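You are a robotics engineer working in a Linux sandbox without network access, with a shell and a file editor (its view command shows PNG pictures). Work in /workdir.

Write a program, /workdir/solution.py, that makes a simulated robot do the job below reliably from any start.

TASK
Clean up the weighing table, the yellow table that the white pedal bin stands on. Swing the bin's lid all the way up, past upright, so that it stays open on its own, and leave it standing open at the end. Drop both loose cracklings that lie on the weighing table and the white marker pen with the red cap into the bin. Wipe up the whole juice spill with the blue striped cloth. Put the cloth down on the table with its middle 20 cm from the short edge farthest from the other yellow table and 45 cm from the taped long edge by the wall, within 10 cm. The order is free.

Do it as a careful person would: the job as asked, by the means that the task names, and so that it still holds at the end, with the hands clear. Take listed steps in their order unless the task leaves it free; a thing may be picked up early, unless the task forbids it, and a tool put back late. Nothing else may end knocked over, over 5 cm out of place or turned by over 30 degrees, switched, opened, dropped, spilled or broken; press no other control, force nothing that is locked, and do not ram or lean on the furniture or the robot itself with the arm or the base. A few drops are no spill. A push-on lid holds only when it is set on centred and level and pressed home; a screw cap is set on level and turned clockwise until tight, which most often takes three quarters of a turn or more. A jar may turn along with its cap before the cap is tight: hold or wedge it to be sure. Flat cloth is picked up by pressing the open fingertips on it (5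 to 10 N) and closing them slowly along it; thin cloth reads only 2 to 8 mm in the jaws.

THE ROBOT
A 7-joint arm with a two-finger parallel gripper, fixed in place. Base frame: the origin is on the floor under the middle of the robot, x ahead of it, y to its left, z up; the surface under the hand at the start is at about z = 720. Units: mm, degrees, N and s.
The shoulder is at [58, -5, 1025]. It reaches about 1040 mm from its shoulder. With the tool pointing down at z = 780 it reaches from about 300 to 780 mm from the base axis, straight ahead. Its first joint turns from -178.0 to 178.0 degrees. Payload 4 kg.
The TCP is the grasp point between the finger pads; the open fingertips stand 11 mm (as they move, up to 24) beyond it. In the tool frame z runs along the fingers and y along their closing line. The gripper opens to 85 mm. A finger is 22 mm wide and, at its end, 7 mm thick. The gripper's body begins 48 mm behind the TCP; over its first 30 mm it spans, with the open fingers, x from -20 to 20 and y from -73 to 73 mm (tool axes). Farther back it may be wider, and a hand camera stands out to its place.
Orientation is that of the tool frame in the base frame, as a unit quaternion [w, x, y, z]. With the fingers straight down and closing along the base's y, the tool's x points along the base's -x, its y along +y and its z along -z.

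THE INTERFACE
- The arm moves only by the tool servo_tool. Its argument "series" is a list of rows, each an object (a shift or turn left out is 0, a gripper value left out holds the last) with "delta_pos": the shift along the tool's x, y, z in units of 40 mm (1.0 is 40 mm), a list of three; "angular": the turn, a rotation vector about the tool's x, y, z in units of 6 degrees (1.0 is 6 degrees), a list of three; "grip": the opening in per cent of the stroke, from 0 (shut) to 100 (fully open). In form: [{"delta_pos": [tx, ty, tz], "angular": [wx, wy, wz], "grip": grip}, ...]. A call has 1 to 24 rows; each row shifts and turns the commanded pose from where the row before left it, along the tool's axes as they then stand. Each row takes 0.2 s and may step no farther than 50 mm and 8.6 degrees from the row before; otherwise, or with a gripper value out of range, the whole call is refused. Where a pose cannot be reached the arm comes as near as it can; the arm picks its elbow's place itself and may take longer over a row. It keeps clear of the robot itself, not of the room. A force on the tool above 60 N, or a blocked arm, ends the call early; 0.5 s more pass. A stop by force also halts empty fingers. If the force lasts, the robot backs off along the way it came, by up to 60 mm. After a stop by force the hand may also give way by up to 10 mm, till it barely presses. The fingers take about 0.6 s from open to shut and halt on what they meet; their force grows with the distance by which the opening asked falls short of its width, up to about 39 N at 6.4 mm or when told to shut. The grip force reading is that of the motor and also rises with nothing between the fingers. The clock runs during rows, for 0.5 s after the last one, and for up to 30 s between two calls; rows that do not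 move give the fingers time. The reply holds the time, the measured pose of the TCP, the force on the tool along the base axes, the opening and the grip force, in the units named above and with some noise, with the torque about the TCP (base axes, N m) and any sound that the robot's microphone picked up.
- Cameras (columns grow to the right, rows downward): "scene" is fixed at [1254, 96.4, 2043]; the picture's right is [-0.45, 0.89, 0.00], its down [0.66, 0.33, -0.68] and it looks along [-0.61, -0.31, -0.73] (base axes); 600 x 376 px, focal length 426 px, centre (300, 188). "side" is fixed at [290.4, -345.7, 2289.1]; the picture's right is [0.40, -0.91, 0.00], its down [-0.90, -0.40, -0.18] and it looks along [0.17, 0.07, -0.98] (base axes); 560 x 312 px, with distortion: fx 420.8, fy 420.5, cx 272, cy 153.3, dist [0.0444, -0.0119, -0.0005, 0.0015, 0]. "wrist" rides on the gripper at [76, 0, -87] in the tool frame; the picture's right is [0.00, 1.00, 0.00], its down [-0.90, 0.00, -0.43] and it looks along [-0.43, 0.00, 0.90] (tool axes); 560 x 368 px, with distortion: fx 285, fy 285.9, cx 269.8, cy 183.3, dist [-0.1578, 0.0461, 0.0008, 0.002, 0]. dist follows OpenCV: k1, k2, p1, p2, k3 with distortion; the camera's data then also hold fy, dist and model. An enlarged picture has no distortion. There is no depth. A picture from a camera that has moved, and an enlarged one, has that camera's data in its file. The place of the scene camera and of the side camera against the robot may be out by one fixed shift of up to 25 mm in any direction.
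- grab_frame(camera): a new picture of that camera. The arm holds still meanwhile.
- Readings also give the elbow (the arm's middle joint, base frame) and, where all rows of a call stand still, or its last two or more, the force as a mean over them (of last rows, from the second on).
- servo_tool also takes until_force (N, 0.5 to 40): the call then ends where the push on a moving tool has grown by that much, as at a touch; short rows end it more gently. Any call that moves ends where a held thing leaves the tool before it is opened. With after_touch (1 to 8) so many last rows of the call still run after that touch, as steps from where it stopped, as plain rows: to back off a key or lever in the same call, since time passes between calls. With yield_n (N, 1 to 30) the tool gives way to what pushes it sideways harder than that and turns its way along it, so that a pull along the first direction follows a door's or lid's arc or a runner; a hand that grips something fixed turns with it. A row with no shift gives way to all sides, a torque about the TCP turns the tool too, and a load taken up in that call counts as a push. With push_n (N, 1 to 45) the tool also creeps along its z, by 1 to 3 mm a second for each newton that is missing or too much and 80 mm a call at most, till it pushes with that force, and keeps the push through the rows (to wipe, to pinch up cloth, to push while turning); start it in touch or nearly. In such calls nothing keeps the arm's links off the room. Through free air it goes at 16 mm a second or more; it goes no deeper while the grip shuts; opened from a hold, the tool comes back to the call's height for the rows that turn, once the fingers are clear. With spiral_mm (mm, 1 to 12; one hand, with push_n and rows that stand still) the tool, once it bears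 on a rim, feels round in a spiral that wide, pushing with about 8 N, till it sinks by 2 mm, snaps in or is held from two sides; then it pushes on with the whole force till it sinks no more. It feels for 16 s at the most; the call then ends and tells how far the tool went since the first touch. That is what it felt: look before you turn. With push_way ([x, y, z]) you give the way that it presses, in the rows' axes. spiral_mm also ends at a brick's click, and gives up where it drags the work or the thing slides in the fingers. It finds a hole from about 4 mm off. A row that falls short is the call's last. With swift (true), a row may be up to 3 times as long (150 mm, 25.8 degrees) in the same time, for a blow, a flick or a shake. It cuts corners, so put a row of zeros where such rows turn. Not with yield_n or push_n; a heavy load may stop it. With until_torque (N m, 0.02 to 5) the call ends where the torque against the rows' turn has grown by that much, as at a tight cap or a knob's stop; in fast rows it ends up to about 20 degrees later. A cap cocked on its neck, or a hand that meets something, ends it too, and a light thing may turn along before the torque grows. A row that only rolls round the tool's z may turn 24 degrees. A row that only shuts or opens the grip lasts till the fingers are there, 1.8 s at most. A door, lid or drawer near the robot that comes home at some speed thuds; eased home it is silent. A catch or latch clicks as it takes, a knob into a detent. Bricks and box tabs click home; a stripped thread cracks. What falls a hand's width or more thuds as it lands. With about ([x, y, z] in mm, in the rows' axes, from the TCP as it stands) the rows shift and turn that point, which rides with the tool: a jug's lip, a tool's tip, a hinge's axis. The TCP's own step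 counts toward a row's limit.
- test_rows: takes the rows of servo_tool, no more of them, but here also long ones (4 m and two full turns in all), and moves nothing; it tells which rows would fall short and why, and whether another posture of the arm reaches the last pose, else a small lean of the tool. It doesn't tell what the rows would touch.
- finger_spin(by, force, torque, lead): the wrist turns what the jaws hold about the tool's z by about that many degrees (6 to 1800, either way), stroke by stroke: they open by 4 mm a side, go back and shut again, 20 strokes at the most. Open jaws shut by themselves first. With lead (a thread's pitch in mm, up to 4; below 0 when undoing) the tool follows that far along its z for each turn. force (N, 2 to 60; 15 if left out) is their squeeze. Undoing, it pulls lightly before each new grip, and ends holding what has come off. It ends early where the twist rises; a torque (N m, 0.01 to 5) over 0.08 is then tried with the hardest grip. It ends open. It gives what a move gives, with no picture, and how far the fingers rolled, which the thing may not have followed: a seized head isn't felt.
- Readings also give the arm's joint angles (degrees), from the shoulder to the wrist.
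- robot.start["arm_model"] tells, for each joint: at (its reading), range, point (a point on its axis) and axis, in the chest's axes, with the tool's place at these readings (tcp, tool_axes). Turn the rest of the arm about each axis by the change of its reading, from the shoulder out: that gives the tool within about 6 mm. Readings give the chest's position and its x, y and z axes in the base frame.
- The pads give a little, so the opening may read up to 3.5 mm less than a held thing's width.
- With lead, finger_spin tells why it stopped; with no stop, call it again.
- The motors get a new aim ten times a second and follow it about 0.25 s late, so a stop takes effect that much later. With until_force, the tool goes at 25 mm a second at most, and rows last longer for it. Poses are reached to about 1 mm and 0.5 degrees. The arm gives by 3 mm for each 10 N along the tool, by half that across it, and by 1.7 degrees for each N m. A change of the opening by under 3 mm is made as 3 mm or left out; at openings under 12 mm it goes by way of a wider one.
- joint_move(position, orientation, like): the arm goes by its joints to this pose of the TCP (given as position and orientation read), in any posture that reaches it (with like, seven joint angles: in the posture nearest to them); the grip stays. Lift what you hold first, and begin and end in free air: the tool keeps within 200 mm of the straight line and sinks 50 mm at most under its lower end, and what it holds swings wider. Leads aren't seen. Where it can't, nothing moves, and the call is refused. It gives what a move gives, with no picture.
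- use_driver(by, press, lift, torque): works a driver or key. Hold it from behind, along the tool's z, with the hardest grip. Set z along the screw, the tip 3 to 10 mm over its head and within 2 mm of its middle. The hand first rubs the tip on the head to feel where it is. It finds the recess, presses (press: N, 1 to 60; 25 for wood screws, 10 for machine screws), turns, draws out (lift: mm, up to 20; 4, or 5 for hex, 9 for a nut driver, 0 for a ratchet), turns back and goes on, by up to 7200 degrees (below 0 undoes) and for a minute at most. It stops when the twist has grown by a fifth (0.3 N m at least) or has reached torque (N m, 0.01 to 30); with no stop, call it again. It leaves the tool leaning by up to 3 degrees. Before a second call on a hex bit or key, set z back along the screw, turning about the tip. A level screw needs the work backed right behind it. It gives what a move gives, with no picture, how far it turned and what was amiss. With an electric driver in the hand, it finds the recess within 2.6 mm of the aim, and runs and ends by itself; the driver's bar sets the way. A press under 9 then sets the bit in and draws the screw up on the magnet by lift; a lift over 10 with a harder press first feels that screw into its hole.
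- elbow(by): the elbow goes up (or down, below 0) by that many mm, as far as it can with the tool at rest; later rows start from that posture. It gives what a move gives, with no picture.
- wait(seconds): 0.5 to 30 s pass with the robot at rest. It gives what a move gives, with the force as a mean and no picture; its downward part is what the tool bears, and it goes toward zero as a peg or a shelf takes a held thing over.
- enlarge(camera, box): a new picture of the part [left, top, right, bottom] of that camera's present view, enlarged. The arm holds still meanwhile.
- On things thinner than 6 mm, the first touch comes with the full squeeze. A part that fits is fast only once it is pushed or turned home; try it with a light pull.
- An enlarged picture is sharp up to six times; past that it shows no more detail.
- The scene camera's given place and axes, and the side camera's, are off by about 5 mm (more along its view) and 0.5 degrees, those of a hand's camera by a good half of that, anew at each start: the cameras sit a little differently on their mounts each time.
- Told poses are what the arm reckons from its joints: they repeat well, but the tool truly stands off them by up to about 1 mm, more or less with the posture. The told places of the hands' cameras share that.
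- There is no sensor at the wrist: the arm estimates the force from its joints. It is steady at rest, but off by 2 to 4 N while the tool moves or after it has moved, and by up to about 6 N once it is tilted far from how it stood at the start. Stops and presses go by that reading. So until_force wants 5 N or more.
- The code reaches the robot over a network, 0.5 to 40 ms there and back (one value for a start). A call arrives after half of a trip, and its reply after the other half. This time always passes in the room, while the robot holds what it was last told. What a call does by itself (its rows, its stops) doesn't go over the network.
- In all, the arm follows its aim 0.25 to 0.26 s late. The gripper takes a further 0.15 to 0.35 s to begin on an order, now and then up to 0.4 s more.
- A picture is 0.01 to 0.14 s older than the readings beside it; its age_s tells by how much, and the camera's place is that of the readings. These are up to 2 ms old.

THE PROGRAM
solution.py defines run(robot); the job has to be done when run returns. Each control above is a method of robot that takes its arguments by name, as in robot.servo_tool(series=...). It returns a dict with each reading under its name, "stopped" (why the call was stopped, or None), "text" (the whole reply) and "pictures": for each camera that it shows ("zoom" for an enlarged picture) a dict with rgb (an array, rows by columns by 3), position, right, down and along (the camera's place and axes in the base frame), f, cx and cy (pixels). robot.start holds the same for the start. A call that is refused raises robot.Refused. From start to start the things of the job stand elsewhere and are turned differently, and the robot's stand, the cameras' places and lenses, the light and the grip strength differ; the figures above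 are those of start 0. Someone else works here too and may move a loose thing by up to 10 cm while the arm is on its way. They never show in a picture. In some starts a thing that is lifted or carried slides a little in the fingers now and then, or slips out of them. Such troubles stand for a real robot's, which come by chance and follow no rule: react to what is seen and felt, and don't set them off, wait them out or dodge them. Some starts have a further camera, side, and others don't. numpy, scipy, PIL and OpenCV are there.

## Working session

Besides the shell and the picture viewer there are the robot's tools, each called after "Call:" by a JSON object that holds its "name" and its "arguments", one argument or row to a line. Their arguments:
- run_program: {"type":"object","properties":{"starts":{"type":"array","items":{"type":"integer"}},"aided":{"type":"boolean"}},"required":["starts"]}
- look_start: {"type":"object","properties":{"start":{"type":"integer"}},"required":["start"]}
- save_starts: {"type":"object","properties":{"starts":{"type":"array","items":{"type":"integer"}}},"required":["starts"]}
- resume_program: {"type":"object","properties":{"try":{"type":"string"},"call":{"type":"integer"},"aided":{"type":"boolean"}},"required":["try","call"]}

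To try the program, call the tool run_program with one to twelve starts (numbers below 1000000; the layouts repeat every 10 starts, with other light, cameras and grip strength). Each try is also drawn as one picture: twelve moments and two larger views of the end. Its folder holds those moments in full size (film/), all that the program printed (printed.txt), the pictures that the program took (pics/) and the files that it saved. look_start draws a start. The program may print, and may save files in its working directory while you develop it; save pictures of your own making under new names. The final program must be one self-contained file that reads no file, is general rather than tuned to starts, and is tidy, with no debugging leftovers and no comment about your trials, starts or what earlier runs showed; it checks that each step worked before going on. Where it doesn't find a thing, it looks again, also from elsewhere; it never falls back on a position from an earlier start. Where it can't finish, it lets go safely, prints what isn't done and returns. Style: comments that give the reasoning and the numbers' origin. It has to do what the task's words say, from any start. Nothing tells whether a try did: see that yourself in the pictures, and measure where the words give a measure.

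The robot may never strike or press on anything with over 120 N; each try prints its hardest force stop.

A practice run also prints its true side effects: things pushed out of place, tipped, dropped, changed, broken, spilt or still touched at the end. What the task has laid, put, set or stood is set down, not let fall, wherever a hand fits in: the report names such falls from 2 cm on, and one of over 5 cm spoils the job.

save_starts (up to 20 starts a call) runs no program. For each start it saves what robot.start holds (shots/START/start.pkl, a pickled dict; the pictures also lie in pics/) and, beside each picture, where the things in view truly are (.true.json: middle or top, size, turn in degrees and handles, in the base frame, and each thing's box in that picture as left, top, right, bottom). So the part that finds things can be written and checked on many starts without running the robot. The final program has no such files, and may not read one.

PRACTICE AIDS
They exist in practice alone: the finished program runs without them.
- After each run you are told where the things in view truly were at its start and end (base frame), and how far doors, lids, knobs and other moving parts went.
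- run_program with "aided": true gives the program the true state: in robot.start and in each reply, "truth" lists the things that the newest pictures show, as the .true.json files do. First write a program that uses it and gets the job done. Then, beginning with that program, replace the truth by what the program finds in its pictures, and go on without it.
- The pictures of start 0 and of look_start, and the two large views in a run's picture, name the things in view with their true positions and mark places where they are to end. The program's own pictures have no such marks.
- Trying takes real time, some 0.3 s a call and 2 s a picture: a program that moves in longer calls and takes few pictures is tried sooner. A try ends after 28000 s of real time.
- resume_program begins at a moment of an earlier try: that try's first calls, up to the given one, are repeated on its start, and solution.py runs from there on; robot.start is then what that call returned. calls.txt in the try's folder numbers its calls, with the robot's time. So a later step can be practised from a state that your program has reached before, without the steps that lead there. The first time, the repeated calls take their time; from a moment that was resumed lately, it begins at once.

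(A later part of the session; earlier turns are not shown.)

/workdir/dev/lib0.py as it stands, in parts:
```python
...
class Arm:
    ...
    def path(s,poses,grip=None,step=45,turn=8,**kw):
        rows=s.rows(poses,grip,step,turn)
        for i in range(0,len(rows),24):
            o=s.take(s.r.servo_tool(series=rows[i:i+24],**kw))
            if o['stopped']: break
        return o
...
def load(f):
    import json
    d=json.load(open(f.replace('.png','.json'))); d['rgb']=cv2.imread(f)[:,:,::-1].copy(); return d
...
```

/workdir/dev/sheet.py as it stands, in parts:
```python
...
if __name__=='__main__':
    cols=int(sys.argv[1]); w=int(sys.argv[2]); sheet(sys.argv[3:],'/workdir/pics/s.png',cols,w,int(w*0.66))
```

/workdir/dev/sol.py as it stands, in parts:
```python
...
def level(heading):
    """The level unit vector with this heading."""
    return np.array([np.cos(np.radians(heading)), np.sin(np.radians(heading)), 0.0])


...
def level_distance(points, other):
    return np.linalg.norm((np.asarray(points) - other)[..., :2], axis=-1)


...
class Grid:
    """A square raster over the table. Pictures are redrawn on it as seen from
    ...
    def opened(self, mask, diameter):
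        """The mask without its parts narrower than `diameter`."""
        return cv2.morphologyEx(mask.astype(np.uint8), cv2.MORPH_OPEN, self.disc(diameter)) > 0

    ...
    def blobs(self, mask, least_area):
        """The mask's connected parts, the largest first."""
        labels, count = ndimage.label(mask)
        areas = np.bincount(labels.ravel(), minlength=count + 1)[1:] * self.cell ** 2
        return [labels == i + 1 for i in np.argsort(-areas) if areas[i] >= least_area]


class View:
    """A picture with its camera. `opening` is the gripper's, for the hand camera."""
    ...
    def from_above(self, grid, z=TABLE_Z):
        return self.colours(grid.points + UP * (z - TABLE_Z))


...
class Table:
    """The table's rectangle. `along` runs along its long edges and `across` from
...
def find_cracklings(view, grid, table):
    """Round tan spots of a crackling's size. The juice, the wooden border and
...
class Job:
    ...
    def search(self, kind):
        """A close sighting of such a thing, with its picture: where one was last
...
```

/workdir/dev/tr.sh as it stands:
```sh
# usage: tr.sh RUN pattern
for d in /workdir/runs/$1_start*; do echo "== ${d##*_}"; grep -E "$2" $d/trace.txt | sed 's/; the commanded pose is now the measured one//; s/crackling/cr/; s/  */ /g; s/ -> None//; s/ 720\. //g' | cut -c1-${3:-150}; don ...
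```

```bash
cd /workdir; sh dev/tr.sh 014 "." 200 | sed 's/\.0,//g; s/\.0\]/]/; s/stopped in //'
```

```text
== start20
0 [27 28 13] rel 145 want 2.5 28.9/29.7/0 25.8/28.4/8 z721.6 | SLIP row 3: w 25.7
1 [29 28 12] rel 104 want 2.5 28.9/30.0/2 25.8/29.2/10 z721.1 | 29.2/9 29.2/9 29.2/9 29.2/9 29.2/10 tilt 3 dyaw -1 dz 6
2 [27 28 13] rel 145 want 4.5 28.9/30.0/2 25.8/29.2/9 22.7/28.9/14 z720.7 | 28.9/15 28.9/15 28.9/15 28.9/16 28.9/16 tilt 0 dyaw 1 dz 6
3 [29 28 12] rel 125 want 4.5 28.9/30.5/4 25.8/29.7/9 22.7/29.2/15 z720.6 | 29.2/16 29.2/16 29.2/15 29.2/16 29.2/16 tilt 1 dyaw 0 dz 6
4 [27 28 13] rel 24 want 2.5 28.9/28.9/0 25.8/25.9/1 22.7/25.7/6 z720.5 | 25.7/6 25.7/6 25.7/5 25.7/6 25.7/6 tilt 0 dyaw 0 dz 6
5 [29 28 12] rel 67 want 2.5 28.9/29.2/0 25.8/26.5/0 22.7/25.7/6 z720.7 | 25.7/7 25.7/6 25.7/6 25.7/6 25.7/6 tilt 0 dyaw 3 dz 5
6 [27 28 13] rel 170 want 4.5 28.9/29.7/2 25.8/28.9/9 22.7/28.4/14 z720.9 | 28.4/14 28.4/13 28.4/14 28.4/14 28.4/14 tilt 10 dyaw 1 dz 6
7 [29 28 12] rel 144 want 4.5 28.9/29.2/1 25.8/28.4/5 22.7/27.5/13 z720.3 | 27.5/13 27.5/13 27.5/13 27.5/13 27.5/13 tilt 0 dyaw 3 dz 6
8 [27 28 13] rel 27 want 2.5 28.9/28.4/0 25.8/25.9/0 22.7/25.1/6 19.6/24.8/14 z720.7 | 24.8/13 24.8/13 24.8/13 24.8/13 24.8/14 tilt 1 dyaw 1 dz 6
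9 [29 28 12] rel 71 want 2.5 28.9/29.2/0 25.8/26.5/0 22.7/25.1/6 19.6/24.0/10 z721.9 | 24.0/12 24.0/11 24.0/11 24.0/11 24.0/11 tilt 24 dyaw 2 dz 4
10 [27 28 13] rel 158 want 4.5 28.9/29.7/0 25.8/28.9/9 22.7/28.4/14 z720.5 | 28.4/14 28.4/14 28.4/14 28.4/14 SLIP row 12: w 21.6
11 [29 28 12] rel 147 want 4.5 28.9/28.9/0 25.8/25.7/0 22.7/22.7/0 19.6/19.7/0 16.5/16.7/0 13.4/13.5/0 10.3/10.8/0 7.2/7.6/0 4.1/3.2/0 z732.0 | 3.2/0 3.2/0 3.2/0 3.2/0 3.2/0 tilt 0 dyaw -1 dz 
12 [27 28 13] rel 179 want 2.5 28.9/28.4/0 25.8/27.5/4 22.7/27.3/13 z721.2 | 25.1/6 25.1/6 25.1/6 25.1/6 25.1/6 tilt 8 dyaw 0 dz 4
13 [29 28 12] rel 97 want 2.5 28.9/29.7/0 25.8/28.1/6 22.7/27.3/12 z720.8 | 27.3/12 27.3/12 27.3/12 26.7/12 26.7/12 tilt 1 dyaw -7 dz 6
== start21
0 [27 28 13] rel 26 want 2.5 28.9/29.0/0 25.8/25.9/0 22.7/25.2/9 z721.0 | 25.2/8 25.2/8 25.2/8 25.2/8 25.2/9 tilt 1 dyaw 1 dz 6
1 [29 28 12] rel 33 want 2.5 28.9/29.0/0 25.8/28.3/7 z721.2 | 28.3/7 28.3/6 28.3/7 28.3/7 28.3/7 tilt 0 dyaw 1 dz 5
2 [27 28 13] rel 37 want 4.5 28.9/29.0/0 25.8/26.2/0 22.7/24.5/5 19.6/24.1/14 z720.5 | 24.1/14 24.1/15 24.1/15 24.1/15 24.1/15 tilt 1 dyaw 1 dz 6
3 [29 28 12] rel 137 want 4.5 28.9/29.7/2 25.8/28.7/10 22.7/28.3/18 z720.6 | 28.3/18 28.3/19 28.3/18 28.3/18 28.3/18 tilt 20 dyaw 0 dz 6
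4 [27 28 13] rel 50 want 2.5 28.9/28.7/0 25.8/25.5/0 22.7/24.5/6 19.6/24.1/15 z720.5 | 24.1/15 24.1/15 24.1/15 24.1/16 24.1/15 tilt 0 dyaw -2 dz 6
5 [29 28 12] rel 142 want 2.5 28.9/29.7/0 25.8/28.3/9 z721.1 | 28.3/9 28.3/9 28.3/9 28.3/9 28.3/9 tilt 0 dyaw 2 dz 5
6 [27 28 13] rel 74 want 4.5 28.9/29.0/0 25.8/25.9/24 22.7/26.2/12 19.6/25.9/27 z720.4 | 25.9/27 25.9/27 25.9/26 25.9/28 25.9/27 tilt 1 dyaw 0 dz 6
7 [29 28 12] rel 34 want 4.5 28.9/29.0/0 25.8/28.0/8 22.7/27.6/16 z721.6 | 27.6/16 27.6/16 27.6/17 27.6/16 27.6/16 tilt 0 dyaw 0 dz 5
8 [27 28 13] rel 103 want 2.5 28.9/28.7/0 25.8/27.6/6 22.7/27.3/15 z720.6 | 27.3/15 27.3/14 27.3/14 27.3/14 27.3/14 tilt 10 dyaw -2 dz 6
9 [29 28 12] rel 176 want 2.5 28.9/28.7/0 25.8/27.6/3 22.7/26.2/13 z720.3 | 26.2/14 SLIP row 4: w 22.0
10 [27 28 13] rel 41 want 4.5 28.9/29.0/0 25.8/26.2/0 22.7/24.5/4 19.6/24.1/15 z720.3 | 24.1/14 24.1/14 24.1/14 24.1/14 24.1/15 tilt 0 dyaw -2 dz 6
11 [29 28 12] rel 80 want 4.5 28.9/28.7/0 25.8/27.6/4 22.7/26.9/16 19.6/26.2/27 z721.9 | 26.2/27 26.2/27 26.2/28 26.2/27 26.2/28 tilt 1 dyaw -31 dz 5
12 [27 28 13] rel 67 want 2.5 28.9/28.7/0 25.8/27.3/2 22.7/26.2/13 z720.9 | 26.2/13 26.2/14 26.2/13 26.2/13 26.2/13 tilt 1 dyaw 0 dz 6
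13 [29 28 12] rel 2 want 2.5 28.9/28.7/0 25.8/26.9/1 22.7/25.5/10 z721.3 | SLIP row 3: w 31.8
== start25
0 [27 28 13] rel 33 want 2.5 28.9/29.3/0 25.8/26.1/0 22.7/25.2/4 z722.0 | 25.2/4 25.2/4 25.2/4 25.2/4 25.2/4 tilt 0 dyaw 2 dz 5
1 [29 28 12] rel 87 want 2.5 28.9/29.3/0 25.8/27.3/2 22.7/26.4/10 z719.8 | 26.4/10 26.4/10 26.4/10 26.1/10 26.1/10 tilt 1 dyaw -2 dz 6
2 [27 28 13] rel 37 want 4.5 28.9/29.3/0 25.8/26.1/0 22.7/24.1/10 19.6/24.1/11 z722.1 | 24.1/11 24.1/11 24.1/10 24.1/11 24.1/11 tilt 1 dyaw 2 dz 5
3 [29 28 12] rel 167 want 4.5 28.9/28.7/0 25.8/27.5/3 22.7/26.7/11 19.6/26.4/16 z720.1 | 26.4/16 26.4/16 26.4/17 26.4/16 26.4/16 tilt 20 dyaw 0 dz 7
4 [27 28 13] rel 2 want 2.5 28.9/29.3/0 25.8/27.3/3 22.7/26.4/10 z721.2 | 26.4/11 26.4/11 26.4/11 26.4/10 26.4/10 tilt 0 dyaw 0 dz 6
5 [29 28 12] rel 120 want 2.5 28.9/29.3/25 25.8/29.6/9 z720.6 | 29.6/9 29.6/9 29.6/10 29.6/10 29.6/10 tilt 1 dyaw 0 dz 5
6 [27 28 13] rel 133 want 4.5 28.9/29.3/1 25.8/28.4/5 22.7/28.1/15 z722.3 | 26.4/11 26.4/10 26.4/11 26.4/10 26.4/11 tilt 5 dyaw 0 dz 3
7 [29 28 12] rel 135 want 4.5 28.9/29.9/2 25.8/29.3/8 22.7/28.7/15 z720.6 | 28.7/15 28.7/15 28.7/15 28.7/16 28.7/15 tilt 1 dyaw 0 dz 6
8 [27 28 13] rel 3 want 2.5 28.9/29.3/0 25.8/25.5/24 22.7/26.4/9 z721.3 | 26.4/9 26.4/10 26.4/9 26.4/10 26.4/9 tilt 0 dyaw -1 dz 6
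9 [29 28 12] rel 162 want 2.5 28.9/28.4/0 25.8/27.3/4 22.7/26.4/9 z720.0 | 26.4/9 26.4/9 26.4/9 26.4/9 26.4/10 tilt 0 dyaw 1 dz 6
10 [27 28 13] rel 175 want 4.5 28.9/29.3/1 25.8/28.7/5 22.7/28.1/14 z721.2 | 28.1/14 28.1/14 28.1/14 28.1/14 28.1/15 tilt 11 dyaw 5 dz 6
11 [29 28 12] rel 179 want 4.5 28.9/28.7/0 25.8/27.5/4 22.7/27.3/11 z720.6 | 27.3/11 27.3/12 27.3/12 27.3/12 27.3/11 tilt 1 dyaw 9 dz 6
12 [27 28 13] rel 15 want 2.5 28.9/28.7/0 25.8/26.4/1 22.7/25.5/8 z720.9 | 25.5/8 25.5/8 25.5/8 25.5/8 25.5/8 tilt 1 dyaw 0 dz 5
13 [29 28 12] rel 174 want 2.5 28.9/28.7/0 25.8/27.5/3 22.7/26.7/11 z720.6 | 26.7/11 26.7/12 26.7/11 26.7/11 26.7/11 tilt 17 dyaw 1 dz 5
== start29
0 [27 28 13] rel 12 want 2.5 28.9/28.8/0 25.8/24.3/28 22.7/25.3/7 z721.0 | 25.3/7 25.3/7 25.3/7 25.3/8 25.3/7 tilt 1 dyaw 6 dz 6
1 [29 28 12] rel 141 want 2.5 28.9/29.1/1 25.8/28.5/9 z720.8 | 28.5/9 28.5/8 28.5/8 28.5/9 28.5/9 tilt 1 dyaw 2 dz 5
2 [27 28 13] rel 21 want 4.5 28.9/29.1/0 25.8/25.9/0 22.7/25.0/7 19.6/24.3/19 z721.2 | 24.3/19 24.3/19 24.3/18 24.3/19 24.3/18 tilt 0 dyaw 0 dz 5
3 [29 28 12] rel 156 want 4.5 28.9/28.8/0 25.8/27.2/4 22.7/26.2/17 19.6/25.6/22 z720.6 | 25.6/22 25.6/22 25.6/22 25.6/22 25.6/22 tilt 7 dyaw 0 dz 6
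4 [27 28 13] rel 24 want 2.5 28.9/28.8/0 25.8/25.9/0 22.7/25.0/8 19.6/24.3/18 z721.5 | 24.3/19 24.3/19 24.3/19 24.3/19 24.3/20 tilt 0 dyaw 0 dz 5
5 [29 28 12] rel 164 want 2.5 28.9/28.5/0 25.8/26.9/2 22.7/25.9/13 z720.6 | 25.9/13 25.9/13 25.9/14 25.9/13 25.9/13 tilt 1 dyaw 1 dz 6
6 [27 28 13] rel 31 want 4.5 28.9/29.4/0 25.8/25.6/0 22.7/24.3/6 19.6/24.0/16 16.5/22.4/23 z721.5 | 22.4/23 22.4/22 22.4/23 22.4/23 22.4/23 tilt 0 dyaw 1 dz 5
7 [29 28 12] rel 160 want 4.5 28.9/28.8/0 25.8/27.2/3 22.7/25.9/14 19.6/25.6/22 z720.7 | 25.6/23 25.6/22 25.6/22 25.6/22 25.6/22 tilt 19 dyaw 2 dz 5
8 [27 28 13] rel 63 want 2.5 28.9/28.8/0 25.8/25.9/0 22.7/25.0/10 19.6/24.3/20 z722.7 | 24.3/20 24.3/20 24.3/20 24.3/20 24.3/20 tilt 1 dyaw -1 dz 4
9 [29 28 12] rel 44 want 2.5 28.9/29.1/0 25.8/27.2/4 22.7/26.2/17 z720.5 | 26.2/18 26.2/18 26.2/17 26.2/17 26.2/17 tilt 0 dyaw 1 dz 5
10 [27 28 13] rel 24 want 4.5 28.9/29.1/0 25.8/25.9/0 22.7/26.9/0 19.6/23.0/14 16.5/22.7/22 z721.7 | 22.7/23 22.7/23 22.7/23 22.7/23 22.7/22 tilt 0 dyaw 0 dz 5
11 [29 28 12] rel 13 want 4.5 28.9/29.4/0 25.8/27.2/4 22.7/26.2/14 19.6/25.9/23 z720.6 | 25.9/23 25.9/23 25.9/23 25.9/23 25.9/23 tilt 0 dyaw 3 dz 6
12 [27 28 13] rel 47 want 2.5 28.9/29.1/0 25.8/25.9/0 22.7/23.0/1 19.6/22.4/13 z722.0 | 22.4/13 22.4/12 22.4/13 22.4/12 22.4/13 tilt 0 dyaw -2 dz 5
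13 [29 28 12] rel 167 want 2.5 28.9/28.8/0 25.8/26.2/1 22.7/25.6/13 z722.3 | 25.6/13 25.6/13 25.6/13 25.6/13 25.6/13 tilt 1 dyaw 0 dz 4
== start30
0 [27 28 13] rel 163 want 2.5 28.9/29.6/1 25.8/28.4/8 z721.0 | SLIP row 3: w 25.6
1 [29 28 12] rel 82 want 2.5 28.9/29.6/0 25.8/26.4/2 22.7/25.6/10 z720.1 | 25.6/10 25.6/10 25.6/10 25.6/10 25.6/10 tilt 2 dyaw 1 dz 6
2 [27 28 13] rel 163 want 4.5 28.9/28.8/0 25.8/35.2/0 z721.4 | SLIP row 1: w 29.2
3 [29 28 12] rel 80 want 4.5 28.9/29.2/0 25.8/26.4/0 22.7/25.2/9 19.6/24.8/16 z720.7 | 24.8/16 24.8/15 24.8/16 24.8/16 24.8/15 tilt 20 dyaw 0 dz 5
4 [27 28 13] rel 7 want 2.5 28.9/28.8/0 25.8/27.2/3 22.7/26.4/13 z720.6 | 26.4/13 26.4/13 26.4/13 26.4/12 26.4/13 tilt 1 dyaw -1 dz 7
5 [29 28 12] rel 85 want 2.5 28.9/28.4/0 25.8/27.2/2 22.7/26.4/12 z720.3 | 26.4/12 26.0/12 26.0/12 26.0/12 26.0/12 tilt 18 dyaw 0 dz 6
6 [27 28 13] rel 61 want 4.5 28.9/28.8/0 25.8/26.4/0 22.7/25.6/9 19.6/25.2/16 z720.4 | 25.2/16 25.2/16 25.2/17 25.2/16 25.2/16 tilt 3 dyaw -1 dz 7
7 [29 28 12] rel 117 want 4.5 28.9/30.4/3 25.8/29.6/12 22.7/29.2/25 z721.0 | 29.2/25 29.2/25 29.2/25 29.2/25 29.2/25 tilt 18 dyaw 0 dz 5
8 [27 28 13] rel 38 want 2.5 28.9/29.2/0 25.8/26.0/0 22.7/24.4/6 19.6/24.0/14 z720.2 | 24.0/14 24.0/14 24.0/14 24.0/14 24.0/14 tilt 0 dyaw 0 dz 6
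9 [29 28 12] rel 85 want 2.5 28.9/28.8/0 25.8/26.8/1 22.7/25.6/11 z720.2 | 25.6/10 25.6/11 25.6/11 25.6/10 25.6/10 tilt 5 dyaw -2 dz 6
10 [27 28 13] rel 24 want 4.5 28.9/28.8/0 25.8/26.0/1 22.7/25.2/6 19.6/24.8/16 z720.3 | 24.8/16 24.8/16 24.8/16 24.8/16 24.8/17 tilt 0 dyaw 1 dz 6
11 [29 28 12] rel 72 want 4.5 28.9/29.2/0 25.8/26.4/0 22.7/25.6/9 19.6/25.2/16 z720.5 | 25.2/16 25.2/16 25.2/16 25.2/16 25.2/15 tilt 1 dyaw 1 dz 5
12 [27 28 13] rel 17 want 2.5 28.9/28.8/0 25.8/26.4/1 22.7/25.6/10 z721.0 | 25.6/10 25.6/10 25.6/9 25.6/10 25.6/10 tilt 2 dyaw 0 dz 6
13 [29 28 12] rel 75 want 2.5 28.9/28.8/0 25.8/26.0/0 22.7/24.8/6 19.6/24.4/16 z721.4 | 24.0/14 24.0/14 24.0/14 24.0/14 24.0/14 tilt 23 dyaw 0 dz 5
== start31
0 [27 28 13] rel 79 want 2.5 28.9/29.3/0 25.8/25.5/33 22.7/26.4/11 z720.4 | 26.4/11 26.4/11 26.4/11 26.4/12 26.4/11 tilt 1 dyaw 1 dz 7
1 [29 28 12] rel 38 want 2.5 28.9/29.3/0 25.8/27.9/8 22.7/27.5/17 z721.5 | 27.5/18 27.5/17 27.5/17 27.5/18 27.5/17 tilt 0 dyaw 0 dz 5
2 [27 28 13] rel 69 want 4.5 28.9/29.3/0 25.8/27.3/2 22.7/26.4/11 19.6/26.0/22 z720.8 | 26.0/22 26.0/22 26.0/22 26.0/22 26.0/22 tilt 0 dyaw 0 dz 6
3 [29 28 12] rel 23 want 4.5 28.9/29.3/0 25.8/27.9/4 22.7/27.3/15 z721.7 | 27.3/15 27.3/15 27.3/16 27.3/15 27.3/15 tilt 0 dyaw -8 dz 5
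4 [27 28 13] rel 40 want 2.5 28.9/29.3/0 25.8/26.4/0 22.7/24.0/6 19.6/23.5/13 z720.8 | 23.5/14 23.5/13 23.5/12 23.5/12 23.5/14 tilt 0 dyaw -1 dz 6
5 [29 28 12] rel 107 want 2.5 28.9/30.4/4 25.8/29.7/11 z721.1 | 29.7/11 29.7/10 29.7/11 29.7/12 29.7/11 tilt 1 dyaw 0 dz 6
6 [27 28 13] rel 48 want 4.5 28.9/28.4/0 25.8/25.5/0 22.7/24.4/6 19.6/24.0/16 16.5/23.5/23 z720.7 | 23.5/24 23.5/23 23.5/24 23.5/24 23.5/24 tilt 0 dyaw -2 dz 6
7 [29 28 12] rel 151 want 4.5 28.9/29.7/0 25.8/27.5/6 22.7/26.8/16 19.6/26.8/23 z720.4 | 26.8/24 26.8/23 26.8/24 26.8/23 26.8/23 tilt 0 dyaw 2 dz 5
8 [27 28 13] rel 27 want 2.5 28.9/29.3/0 25.8/26.0/0 22.7/25.3/6 z720.4 | 25.3/6 25.3/7 25.3/7 25.3/6 25.3/7 tilt 0 dyaw 1 dz 6
9 [29 28 12] rel 129 want 2.5 28.9/29.9/3 25.8/29.3/12 z720.9 | 29.3/11 29.3/11 29.3/11 29.3/11 29.3/11 tilt 1 dyaw 0 dz 6
10 [27 28 13] rel 42 want 4.5 28.9/29.3/0 25.8/26.0/0 22.7/22.4/34 19.6/22.9/16 16.5/22.9/23 z720.5 | 22.9/23 22.9/22 22.9/23 22.9/23 22.9/23 tilt 0 dyaw -1 dz 6
11 [29 28 12] rel 137 want 4.5 28.9/29.7/1 25.8/28.8/10 22.7/28.4/21 z720.8 | 28.4/21 28.4/21 28.4/21 28.4/21 28.4/21 tilt 1 dyaw 2 dz 5
12 [27 28 13] rel 69 want 2.5 28.9/29.7/0 25.8/26.0/1 22.7/25.3/7 z720.8 | 25.3/7 25.3/7 25.3/7 25.3/7 25.3/7 tilt 6 dyaw -1 dz 7
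13 [29 28 12] rel 119 want 2.5 28.9/30.4/4 25.8/29.7/10 z720.8 | 29.7/11 29.7/10 29.7/11 29.7/11 29.7/11 tilt 22 dyaw -2 dz 6
== start35
0 [27 28 13] rel 11 want 2.5 28.9/28.9/0 25.8/27.5/7 22.7/26.7/18 z722.0 | 26.7/17 26.7/18 26.7/18 26.5/18 26.5/18 tilt 11 dyaw 3 dz 5
1 [29 28 12] rel 141 want 2.5 28.9/29.7/0 25.8/28.4/8 z721.0 | 28.4/8 28.4/8 28.4/9 28.4/9 28.4/8 tilt 1 dyaw 2 dz 5
2 [27 28 13] rel 10 want 4.5 28.9/29.2/0 25.8/26.5/1 22.7/25.7/12 19.6/25.1/22 z721.2 | 25.1/21 25.1/21 25.1/20 25.1/21 25.1/21 tilt 0 dyaw -1 dz 5
3 [29 28 12] rel 7 want 4.5 28.9/28.4/0 25.8/27.5/5 22.7/26.7/18 19.6/26.5/25 z720.6 | 26.5/24 26.5/25 26.5/24 26.5/24 26.5/25 tilt 0 dyaw 2 dz 6
4 [27 28 13] rel 150 want 2.5 28.9/28.4/0 25.8/27.5/5 22.7/26.5/17 z722.6 | 25.9/16 25.9/16 SLIP row 14: w 20.8
5 [29 28 12] rel 121 want 2.5 28.9/30.5/4 25.8/29.2/14 z720.4 | 29.2/14 29.2/14 29.2/14 29.2/14 29.2/14 tilt 0 dyaw 2 dz 6
6 [27 28 13] rel 31 want 4.5 28.9/29.2/0 25.8/25.9/0 22.7/24.3/6 19.6/24.0/15 16.5/22.4/22 z722.2 | 21.3/19 21.3/19 21.3/19 21.3/19 21.3/18 tilt 7 dyaw 8 dz 6
7 [29 28 12] rel 156 want 4.5 28.9/28.9/0 25.8/27.5/4 22.7/26.5/17 19.6/25.9/29 z720.5 | 25.9/28 25.9/29 25.9/29 26.5/24 26.5/25 tilt 1 dyaw 0 dz 6
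8 [27 28 13] rel 12 want 2.5 28.9/28.4/0 25.8/25.7/0 22.7/24.3/4 19.6/23.5/18 z721.1 | 23.5/18 23.5/18 23.5/18 23.5/18 23.5/18 tilt 0 dyaw 0 dz 5
9 [29 28 12] rel 94 want 2.5 28.9/29.7/0 25.8/28.4/8 z720.8 | 28.4/9 28.4/9 28.4/9 28.4/9 28.4/9 tilt 2 dyaw 2 dz 6
10 [27 28 13] rel 158 want 4.5 28.9/29.2/0 25.8/28.4/8 22.7/27.5/22 z721.8 | 27.5/22 27.5/21 27.5/22 27.5/22 27.5/22 tilt 11 dyaw 4 dz 6
11 [29 28 12] rel 158 want 4.5 28.9/28.9/0 25.8/27.3/4 22.7/25.9/17 19.6/25.9/24 z720.6 | 25.9/24 25.9/25 25.9/24 25.9/25 25.9/25 tilt 0 dyaw 2 dz 6
12 [27 28 13] rel 34 want 2.5 28.9/28.9/0 25.8/25.7/0 22.7/23.5/1 19.6/22.4/12 z721.7 | 22.4/12 22.4/13 22.4/13 22.4/12 22.4/13 tilt 2 dyaw 1 dz 5
13 [29 28 12] rel 89 want 2.5 28.9/29.2/0 25.8/27.5/7 22.7/24.8/9 19.6/24.3/20 z720.4 | 24.3/20 24.3/21 24.3/20 24.3/20 24.3/20 tilt 16 dyaw -24 dz 6
== start39
0 [27 28 13] rel 31 want 2.5 28.9/29.1/0 25.8/26.0/0 22.7/24.4/4 19.6/23.7/19 z721.5 | 23.7/19 23.7/18 23.7/19 23.7/19 23.7/18 tilt 0 dyaw 1 dz 5
1 [29 28 12] rel 169 want 2.5 28.9/28.3/0 25.8/27.3/4 22.7/26.5/18 z720.4 | 26.5/18 26.5/19 26.5/18 26.5/18 26.5/19 tilt 0 dyaw 5 dz 5
2 [27 28 13] rel 1 want 4.5 28.9/28.9/0 25.8/27.3/4 22.7/26.0/18 19.6/25.2/23 z721.4 | 25.2/24 25.2/23 25.2/24 25.2/24 25.2/24 tilt 1 dyaw 0 dz 7
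3 [29 28 12] rel 173 want 4.5 28.9/28.3/0 25.8/27.3/4 22.7/26.5/18 19.6/25.2/24 z720.3 | 25.2/24 25.2/24 25.2/24 25.2/24 25.2/24 tilt 1 dyaw 1 dz 5
4 [27 28 13] rel 36 want 2.5 28.9/28.3/0 25.8/25.5/0 22.7/23.7/3 19.6/22.9/12 z721.7 | 22.9/13 22.9/13 22.9/13 22.9/13 22.9/13 tilt 0 dyaw 0 dz 5
5 [29 28 12] rel 142 want 2.5 28.9/28.9/0 25.8/35.1/2 z721.3 | 27.3/2 27.3/1 27.3/2 27.3/2 27.3/2 tilt 1 dyaw 5 dz 5
6 [27 28 13] rel 30 want 4.5 28.9/28.3/0 25.8/25.5/0 22.7/23.9/3 19.6/23.1/13 16.5/22.1/23 z721.5 | 22.1/23 22.1/24 22.1/24 22.1/24 22.1/24 tilt 0 dyaw 0 dz 5
7 [29 28 12] rel 56 want 4.5 28.9/28.9/0 25.8/26.0/1 22.7/25.5/9 19.6/24.4/24 z720.1 | 24.4/24 24.4/24 24.4/24 24.4/23 24.4/23 tilt 18 dyaw 1 dz 6
8 [27 28 13] rel 146 want 2.5 28.9/29.1/0 25.8/29.1/12 z723.1 | 28.9/12 28.9/12 28.9/12 28.9/12 28.9/11 tilt 12 dyaw 4 dz 4
9 [29 28 12] rel 21 want 2.5 28.9/28.9/0 25.8/26.5/2 22.7/25.5/14 z720.5 | 25.5/13 25.5/13 25.5/14 25.5/14 25.5/14 tilt 1 dyaw 0 dz 6
10 [27 28 13] rel 12 want 4.5 28.9/29.1/0 25.8/26.0/0 22.7/24.4/4 19.6/23.7/19 16.5/22.9/26 z721.3 | 22.9/26 22.9/26 22.9/26 22.9/26 22.9/26 tilt 1 dyaw 0 dz 5
11 [29 28 12] rel 22 want 4.5 28.9/29.1/0 25.8/26.5/0 22.7/25.2/10 19.6/23.9/19 16.5/22.9/26 z722.6 | 20.8/20 20.8/20 20.8/19 20.8/19 SLIP row 14: w 14.8
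12 [27 28 13] rel 51 want 2.5 28.9/28.9/0 25.8/25.5/0 22.7/23.1/1 19.6/22.4/10 z721.2 | 22.4/9 22.4/10 22.4/9 22.4/9 22.4/10 tilt 12 dyaw -3 dz 6
13 [29 28 12] rel 112 want 2.5 28.9/29.1/0 25.8/26.0/0 22.7/23.1/0 19.6/20.3/3 16.5/16.4/6 13.4/13.3/4 10.3/10.4/9 7.2/6.5/0 z731.1 | 6.5/0 6.5/0 6.5/0 6.5/0 6.5/0 tilt 169 dyaw 3 dz -30
```

```bash
cd /workdir && sed -n '/^def load/,/^def /p' dev/lib0.py | head -12; cat > dev/t7.py <<'EOF'
import sys,glob,json,re,pickle,numpy as np,cv2
sys.path.insert(0,'/workdir/dev')
from lib0 import load
import sol
from sol import *
# close-ups of cracklings at their start places
def start_truth(s):
    d=json.load(open(f'/workdir/shots/{s%10}/pics/000_scene.true.json'))['things']
    return d
CR={0:[(391,116,-168),(374,5,-81)],1:[(335,42,73),(335,-190,-45)],2:[(306,132,3),(390,-109,-170)],3:[(346,-46,-20),(150,-229,61)],4:[(377,231,-80),(306,-204,89)],5:[(304,79,3),(276,-207,-88)],6:[(316,-232,-167),(140,-211,-53)],7:[(353,233,-46),(275,-283,-110)],8:[(470,224,-79),(416,81,-70)],9:[(285,-117,162),(275,-186,142)]}
out=[]
for d in sorted(glob.glob('/workdir/runs/011_start*'))+['/workdir/runs/013_start35']:
    s=int(d.split('start')[1]); files=sorted(glob.glob(d+'/pics/*wrist.png'))
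    views=[View(load(f),85.) for f in files]
    table=Table(views[2:8])
    m=re.search(r'calibrate.*\] \[([^\]]*)\]\s*$',open(d+'/trace.txt').read(),re.M); err=np.array(m.group(1).split(),float)
    for k,(x,y,yaw) in enumerate(CR[s%10]):
        p=np.array([x,y,720.]); n=0
        for f,v in list(zip(files,views))[14:]:
            if v.position[2]<1020 and level_distance(v.position,p)<130 and n<2:
                tx=np.cross(v.axes[0],-0.43*v.axes[1]+0.9*v.axes[2])
                v.position=v.position-tx*err[0]-v.axes[0]*err[1]
                tip=v.position-76*tx+(-0.43*v.axes[1]+0.9*v.axes[2])*(v.position[2]-720)
                if level_distance(tip,p)<25: out.append((s,k,p,yaw,v,table,f)); n+=1
d='/workdir/runs/013_start37'; files=sorted(glob.glob(d+'/pics/*wrist.png')); views=[View(load(f),85.) for f in files]; table=Table(views[2:8])
for f,v in list(zip(files,views))[-3:-1]: out.append((37,0,np.array([398,192,720.]),101,v,table,f))
d='/workdir/runs/011_start32'; files=sorted(glob.glob(d+'/pics/*wrist.png')); views=[View(load(f),85.) for f in files]; table=Table(views[2:8])
for f,v in list(zip(files,views))[-4:-2]: out.append((32,0,np.array([580,-171,720.]),0,v,table,f))
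pickle.dump(out,open('/workdir/dev/close.pkl','wb')); print(len(out))
EOF
python3 dev/t7.py; cat > dev/t8.py <<'EOF'
import sys,pickle,numpy as np,cv2
sys.path.insert(0,'/workdir/dev')
from sol import *
tiles=[]
for s,k,p,yaw,v,table,f in pickle.load(open('/workdir/dev/close.pkl','rb')):
    g=Grid(p,28.,0.4); top=v.from_above(g,726.)
    im=np.dstack([top.b,top.g,top.r]).astype(np.uint8).copy()
    for q in find_cracklings(v,Grid(p,60.,1.),table):
        c=((q.place-g.points[0,0])/g.cell)[:2]; cv2.circle(im,tuple(c.astype(int)),2,(0,0,255),-1)
        if q.axis is not None: cv2.line(im,tuple((c-q.axis[:2]*25).astype(int)),tuple((c+q.axis[:2]*25).astype(int)),(0,0,255),1)
    cv2.drawMarker(im,(70,70),(255,0,0),cv2.MARKER_CROSS,7)
    cv2.putText(im,'%d/%d z%.0f'%(s,k,v.position[2]),(1,10),0,.35,(0,0,0))
    tiles.append(im)
while len(tiles)%11: tiles.append(tiles[0]*0)
cv2.imwrite('/workdir/pics/s.png',np.vstack([np.hstack(tiles[i:i+11]) for i in range(0,len(tiles),11)]))
EOF
python3 dev/t8.py
```

```text
def load(f):
    import json
    d=json.load(open(f.replace('.png','.json'))); d['rgb']=cv2.imread(f)[:,:,::-1].copy(); return d
SH=np.array([60.,0,0]); up=np.array([0,0,1.])
def polar(az,r,z): return SH+[r*np.cos(np.radians(az)),r*np.sin(np.radians(az)),z]
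44
```

View /workdir/pics/s.png

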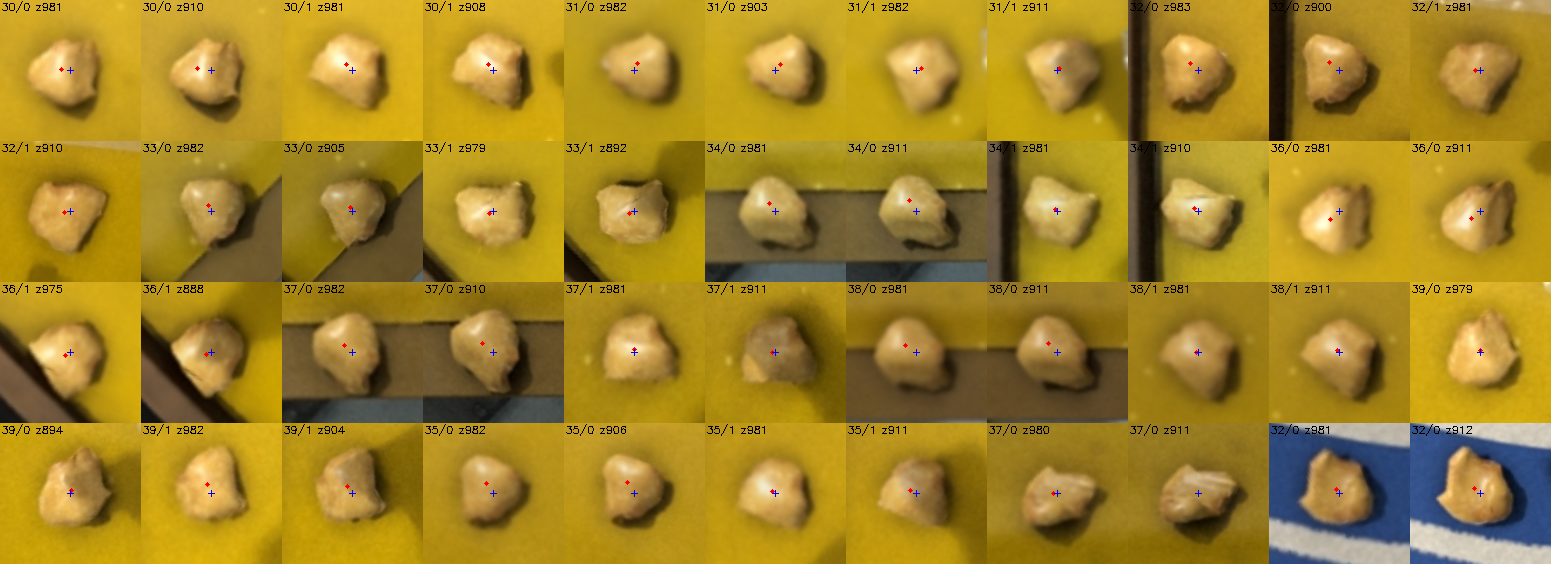

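```bash
cd /workdir && cat > dev/t9.py <<'EOF'
import sys,pickle,time,numpy as np,cv2
sys.path.insert(0,'/workdir/dev')
from sol import *
def outline(view, place):
    grid=Grid(place,32.,0.5); top=view.from_above(grid,726.)
    radius=level_distance(grid.points,place)
    red=np.maximum(top.r,1.0)
    ring=radius>23
    cover=ring&top.yellow
    blueness=top.b/red
    mask=np.select([radius<6,radius<15,radius<23],[cv2.GC_FGD,cv2.GC_PR_FGD,cv2.GC_PR_BGD],cv2.GC_BGD).astype(np.uint8)
    if cover.any(): mask[(radius>6)&(blueness<np.median(blueness[cover])+0.07)&(top.redness<0.06)]=cv2.GC_BGD
    im=np.dstack([top.r,top.g,top.b]).astype(np.uint8)
    cv2.grabCut(im,mask,None,None,None,3,cv2.GC_INIT_WITH_MASK)
    return grid.points[grid.blobs(grid.opened(mask%2==1,3.0),0)[0]]
tiles=[];errs=[]
for s,k,p,yaw,v,table,f in pickle.load(open('/workdir/dev/close.pkl','rb')):
    g=Grid(p,28.,0.4); top=v.from_above(g,726.)
    im=np.dstack([top.b,top.g,top.r]).astype(np.uint8).copy()
    qs=find_cracklings(v,Grid(p,60.,1.),table); q=qs[0].place if qs else p+[-3,-2,0]
    pts=outline(v,q)
    hull=cv2.convexHull((((pts-g.points[0,0])/g.cell)[:,:2]).astype(np.int32))
    cv2.polylines(im,[hull],True,(0,0,255),1)
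    hs=np.arange(0,180,6.); w=np.array([np.ptp(pts@level(h+90)) for h in hs]); w=ndimage.uniform_filter1d(w,5,mode='wrap')
    c=pts.mean(0); errs.append((c-p)[:2])
    cv2.drawMarker(im,(70,70),(255,0,0),cv2.MARKER_CROSS,7)
    cv2.putText(im,'%d/%d rel %.0f w%.0f e%.1f'%(s,k,(yaw-hs[np.argmin(w)])%180,w.min(),level_distance(c,p)),(1,10),0,.35,(0,0,0))
    tiles.append(im)
print(np.mean(errs,0),np.std(errs,0))
while len(tiles)%11: tiles.append(tiles[0]*0)
cv2.imwrite('/workdir/pics/s.png',np.vstack([np.hstack(tiles[i:i+11]) for i in range(0,len(tiles),11)]))
EOF
python3 dev/t9.py
```

```text
[-0.57553624 -0.2503595 ] [1.3727788 1.2842129]
```

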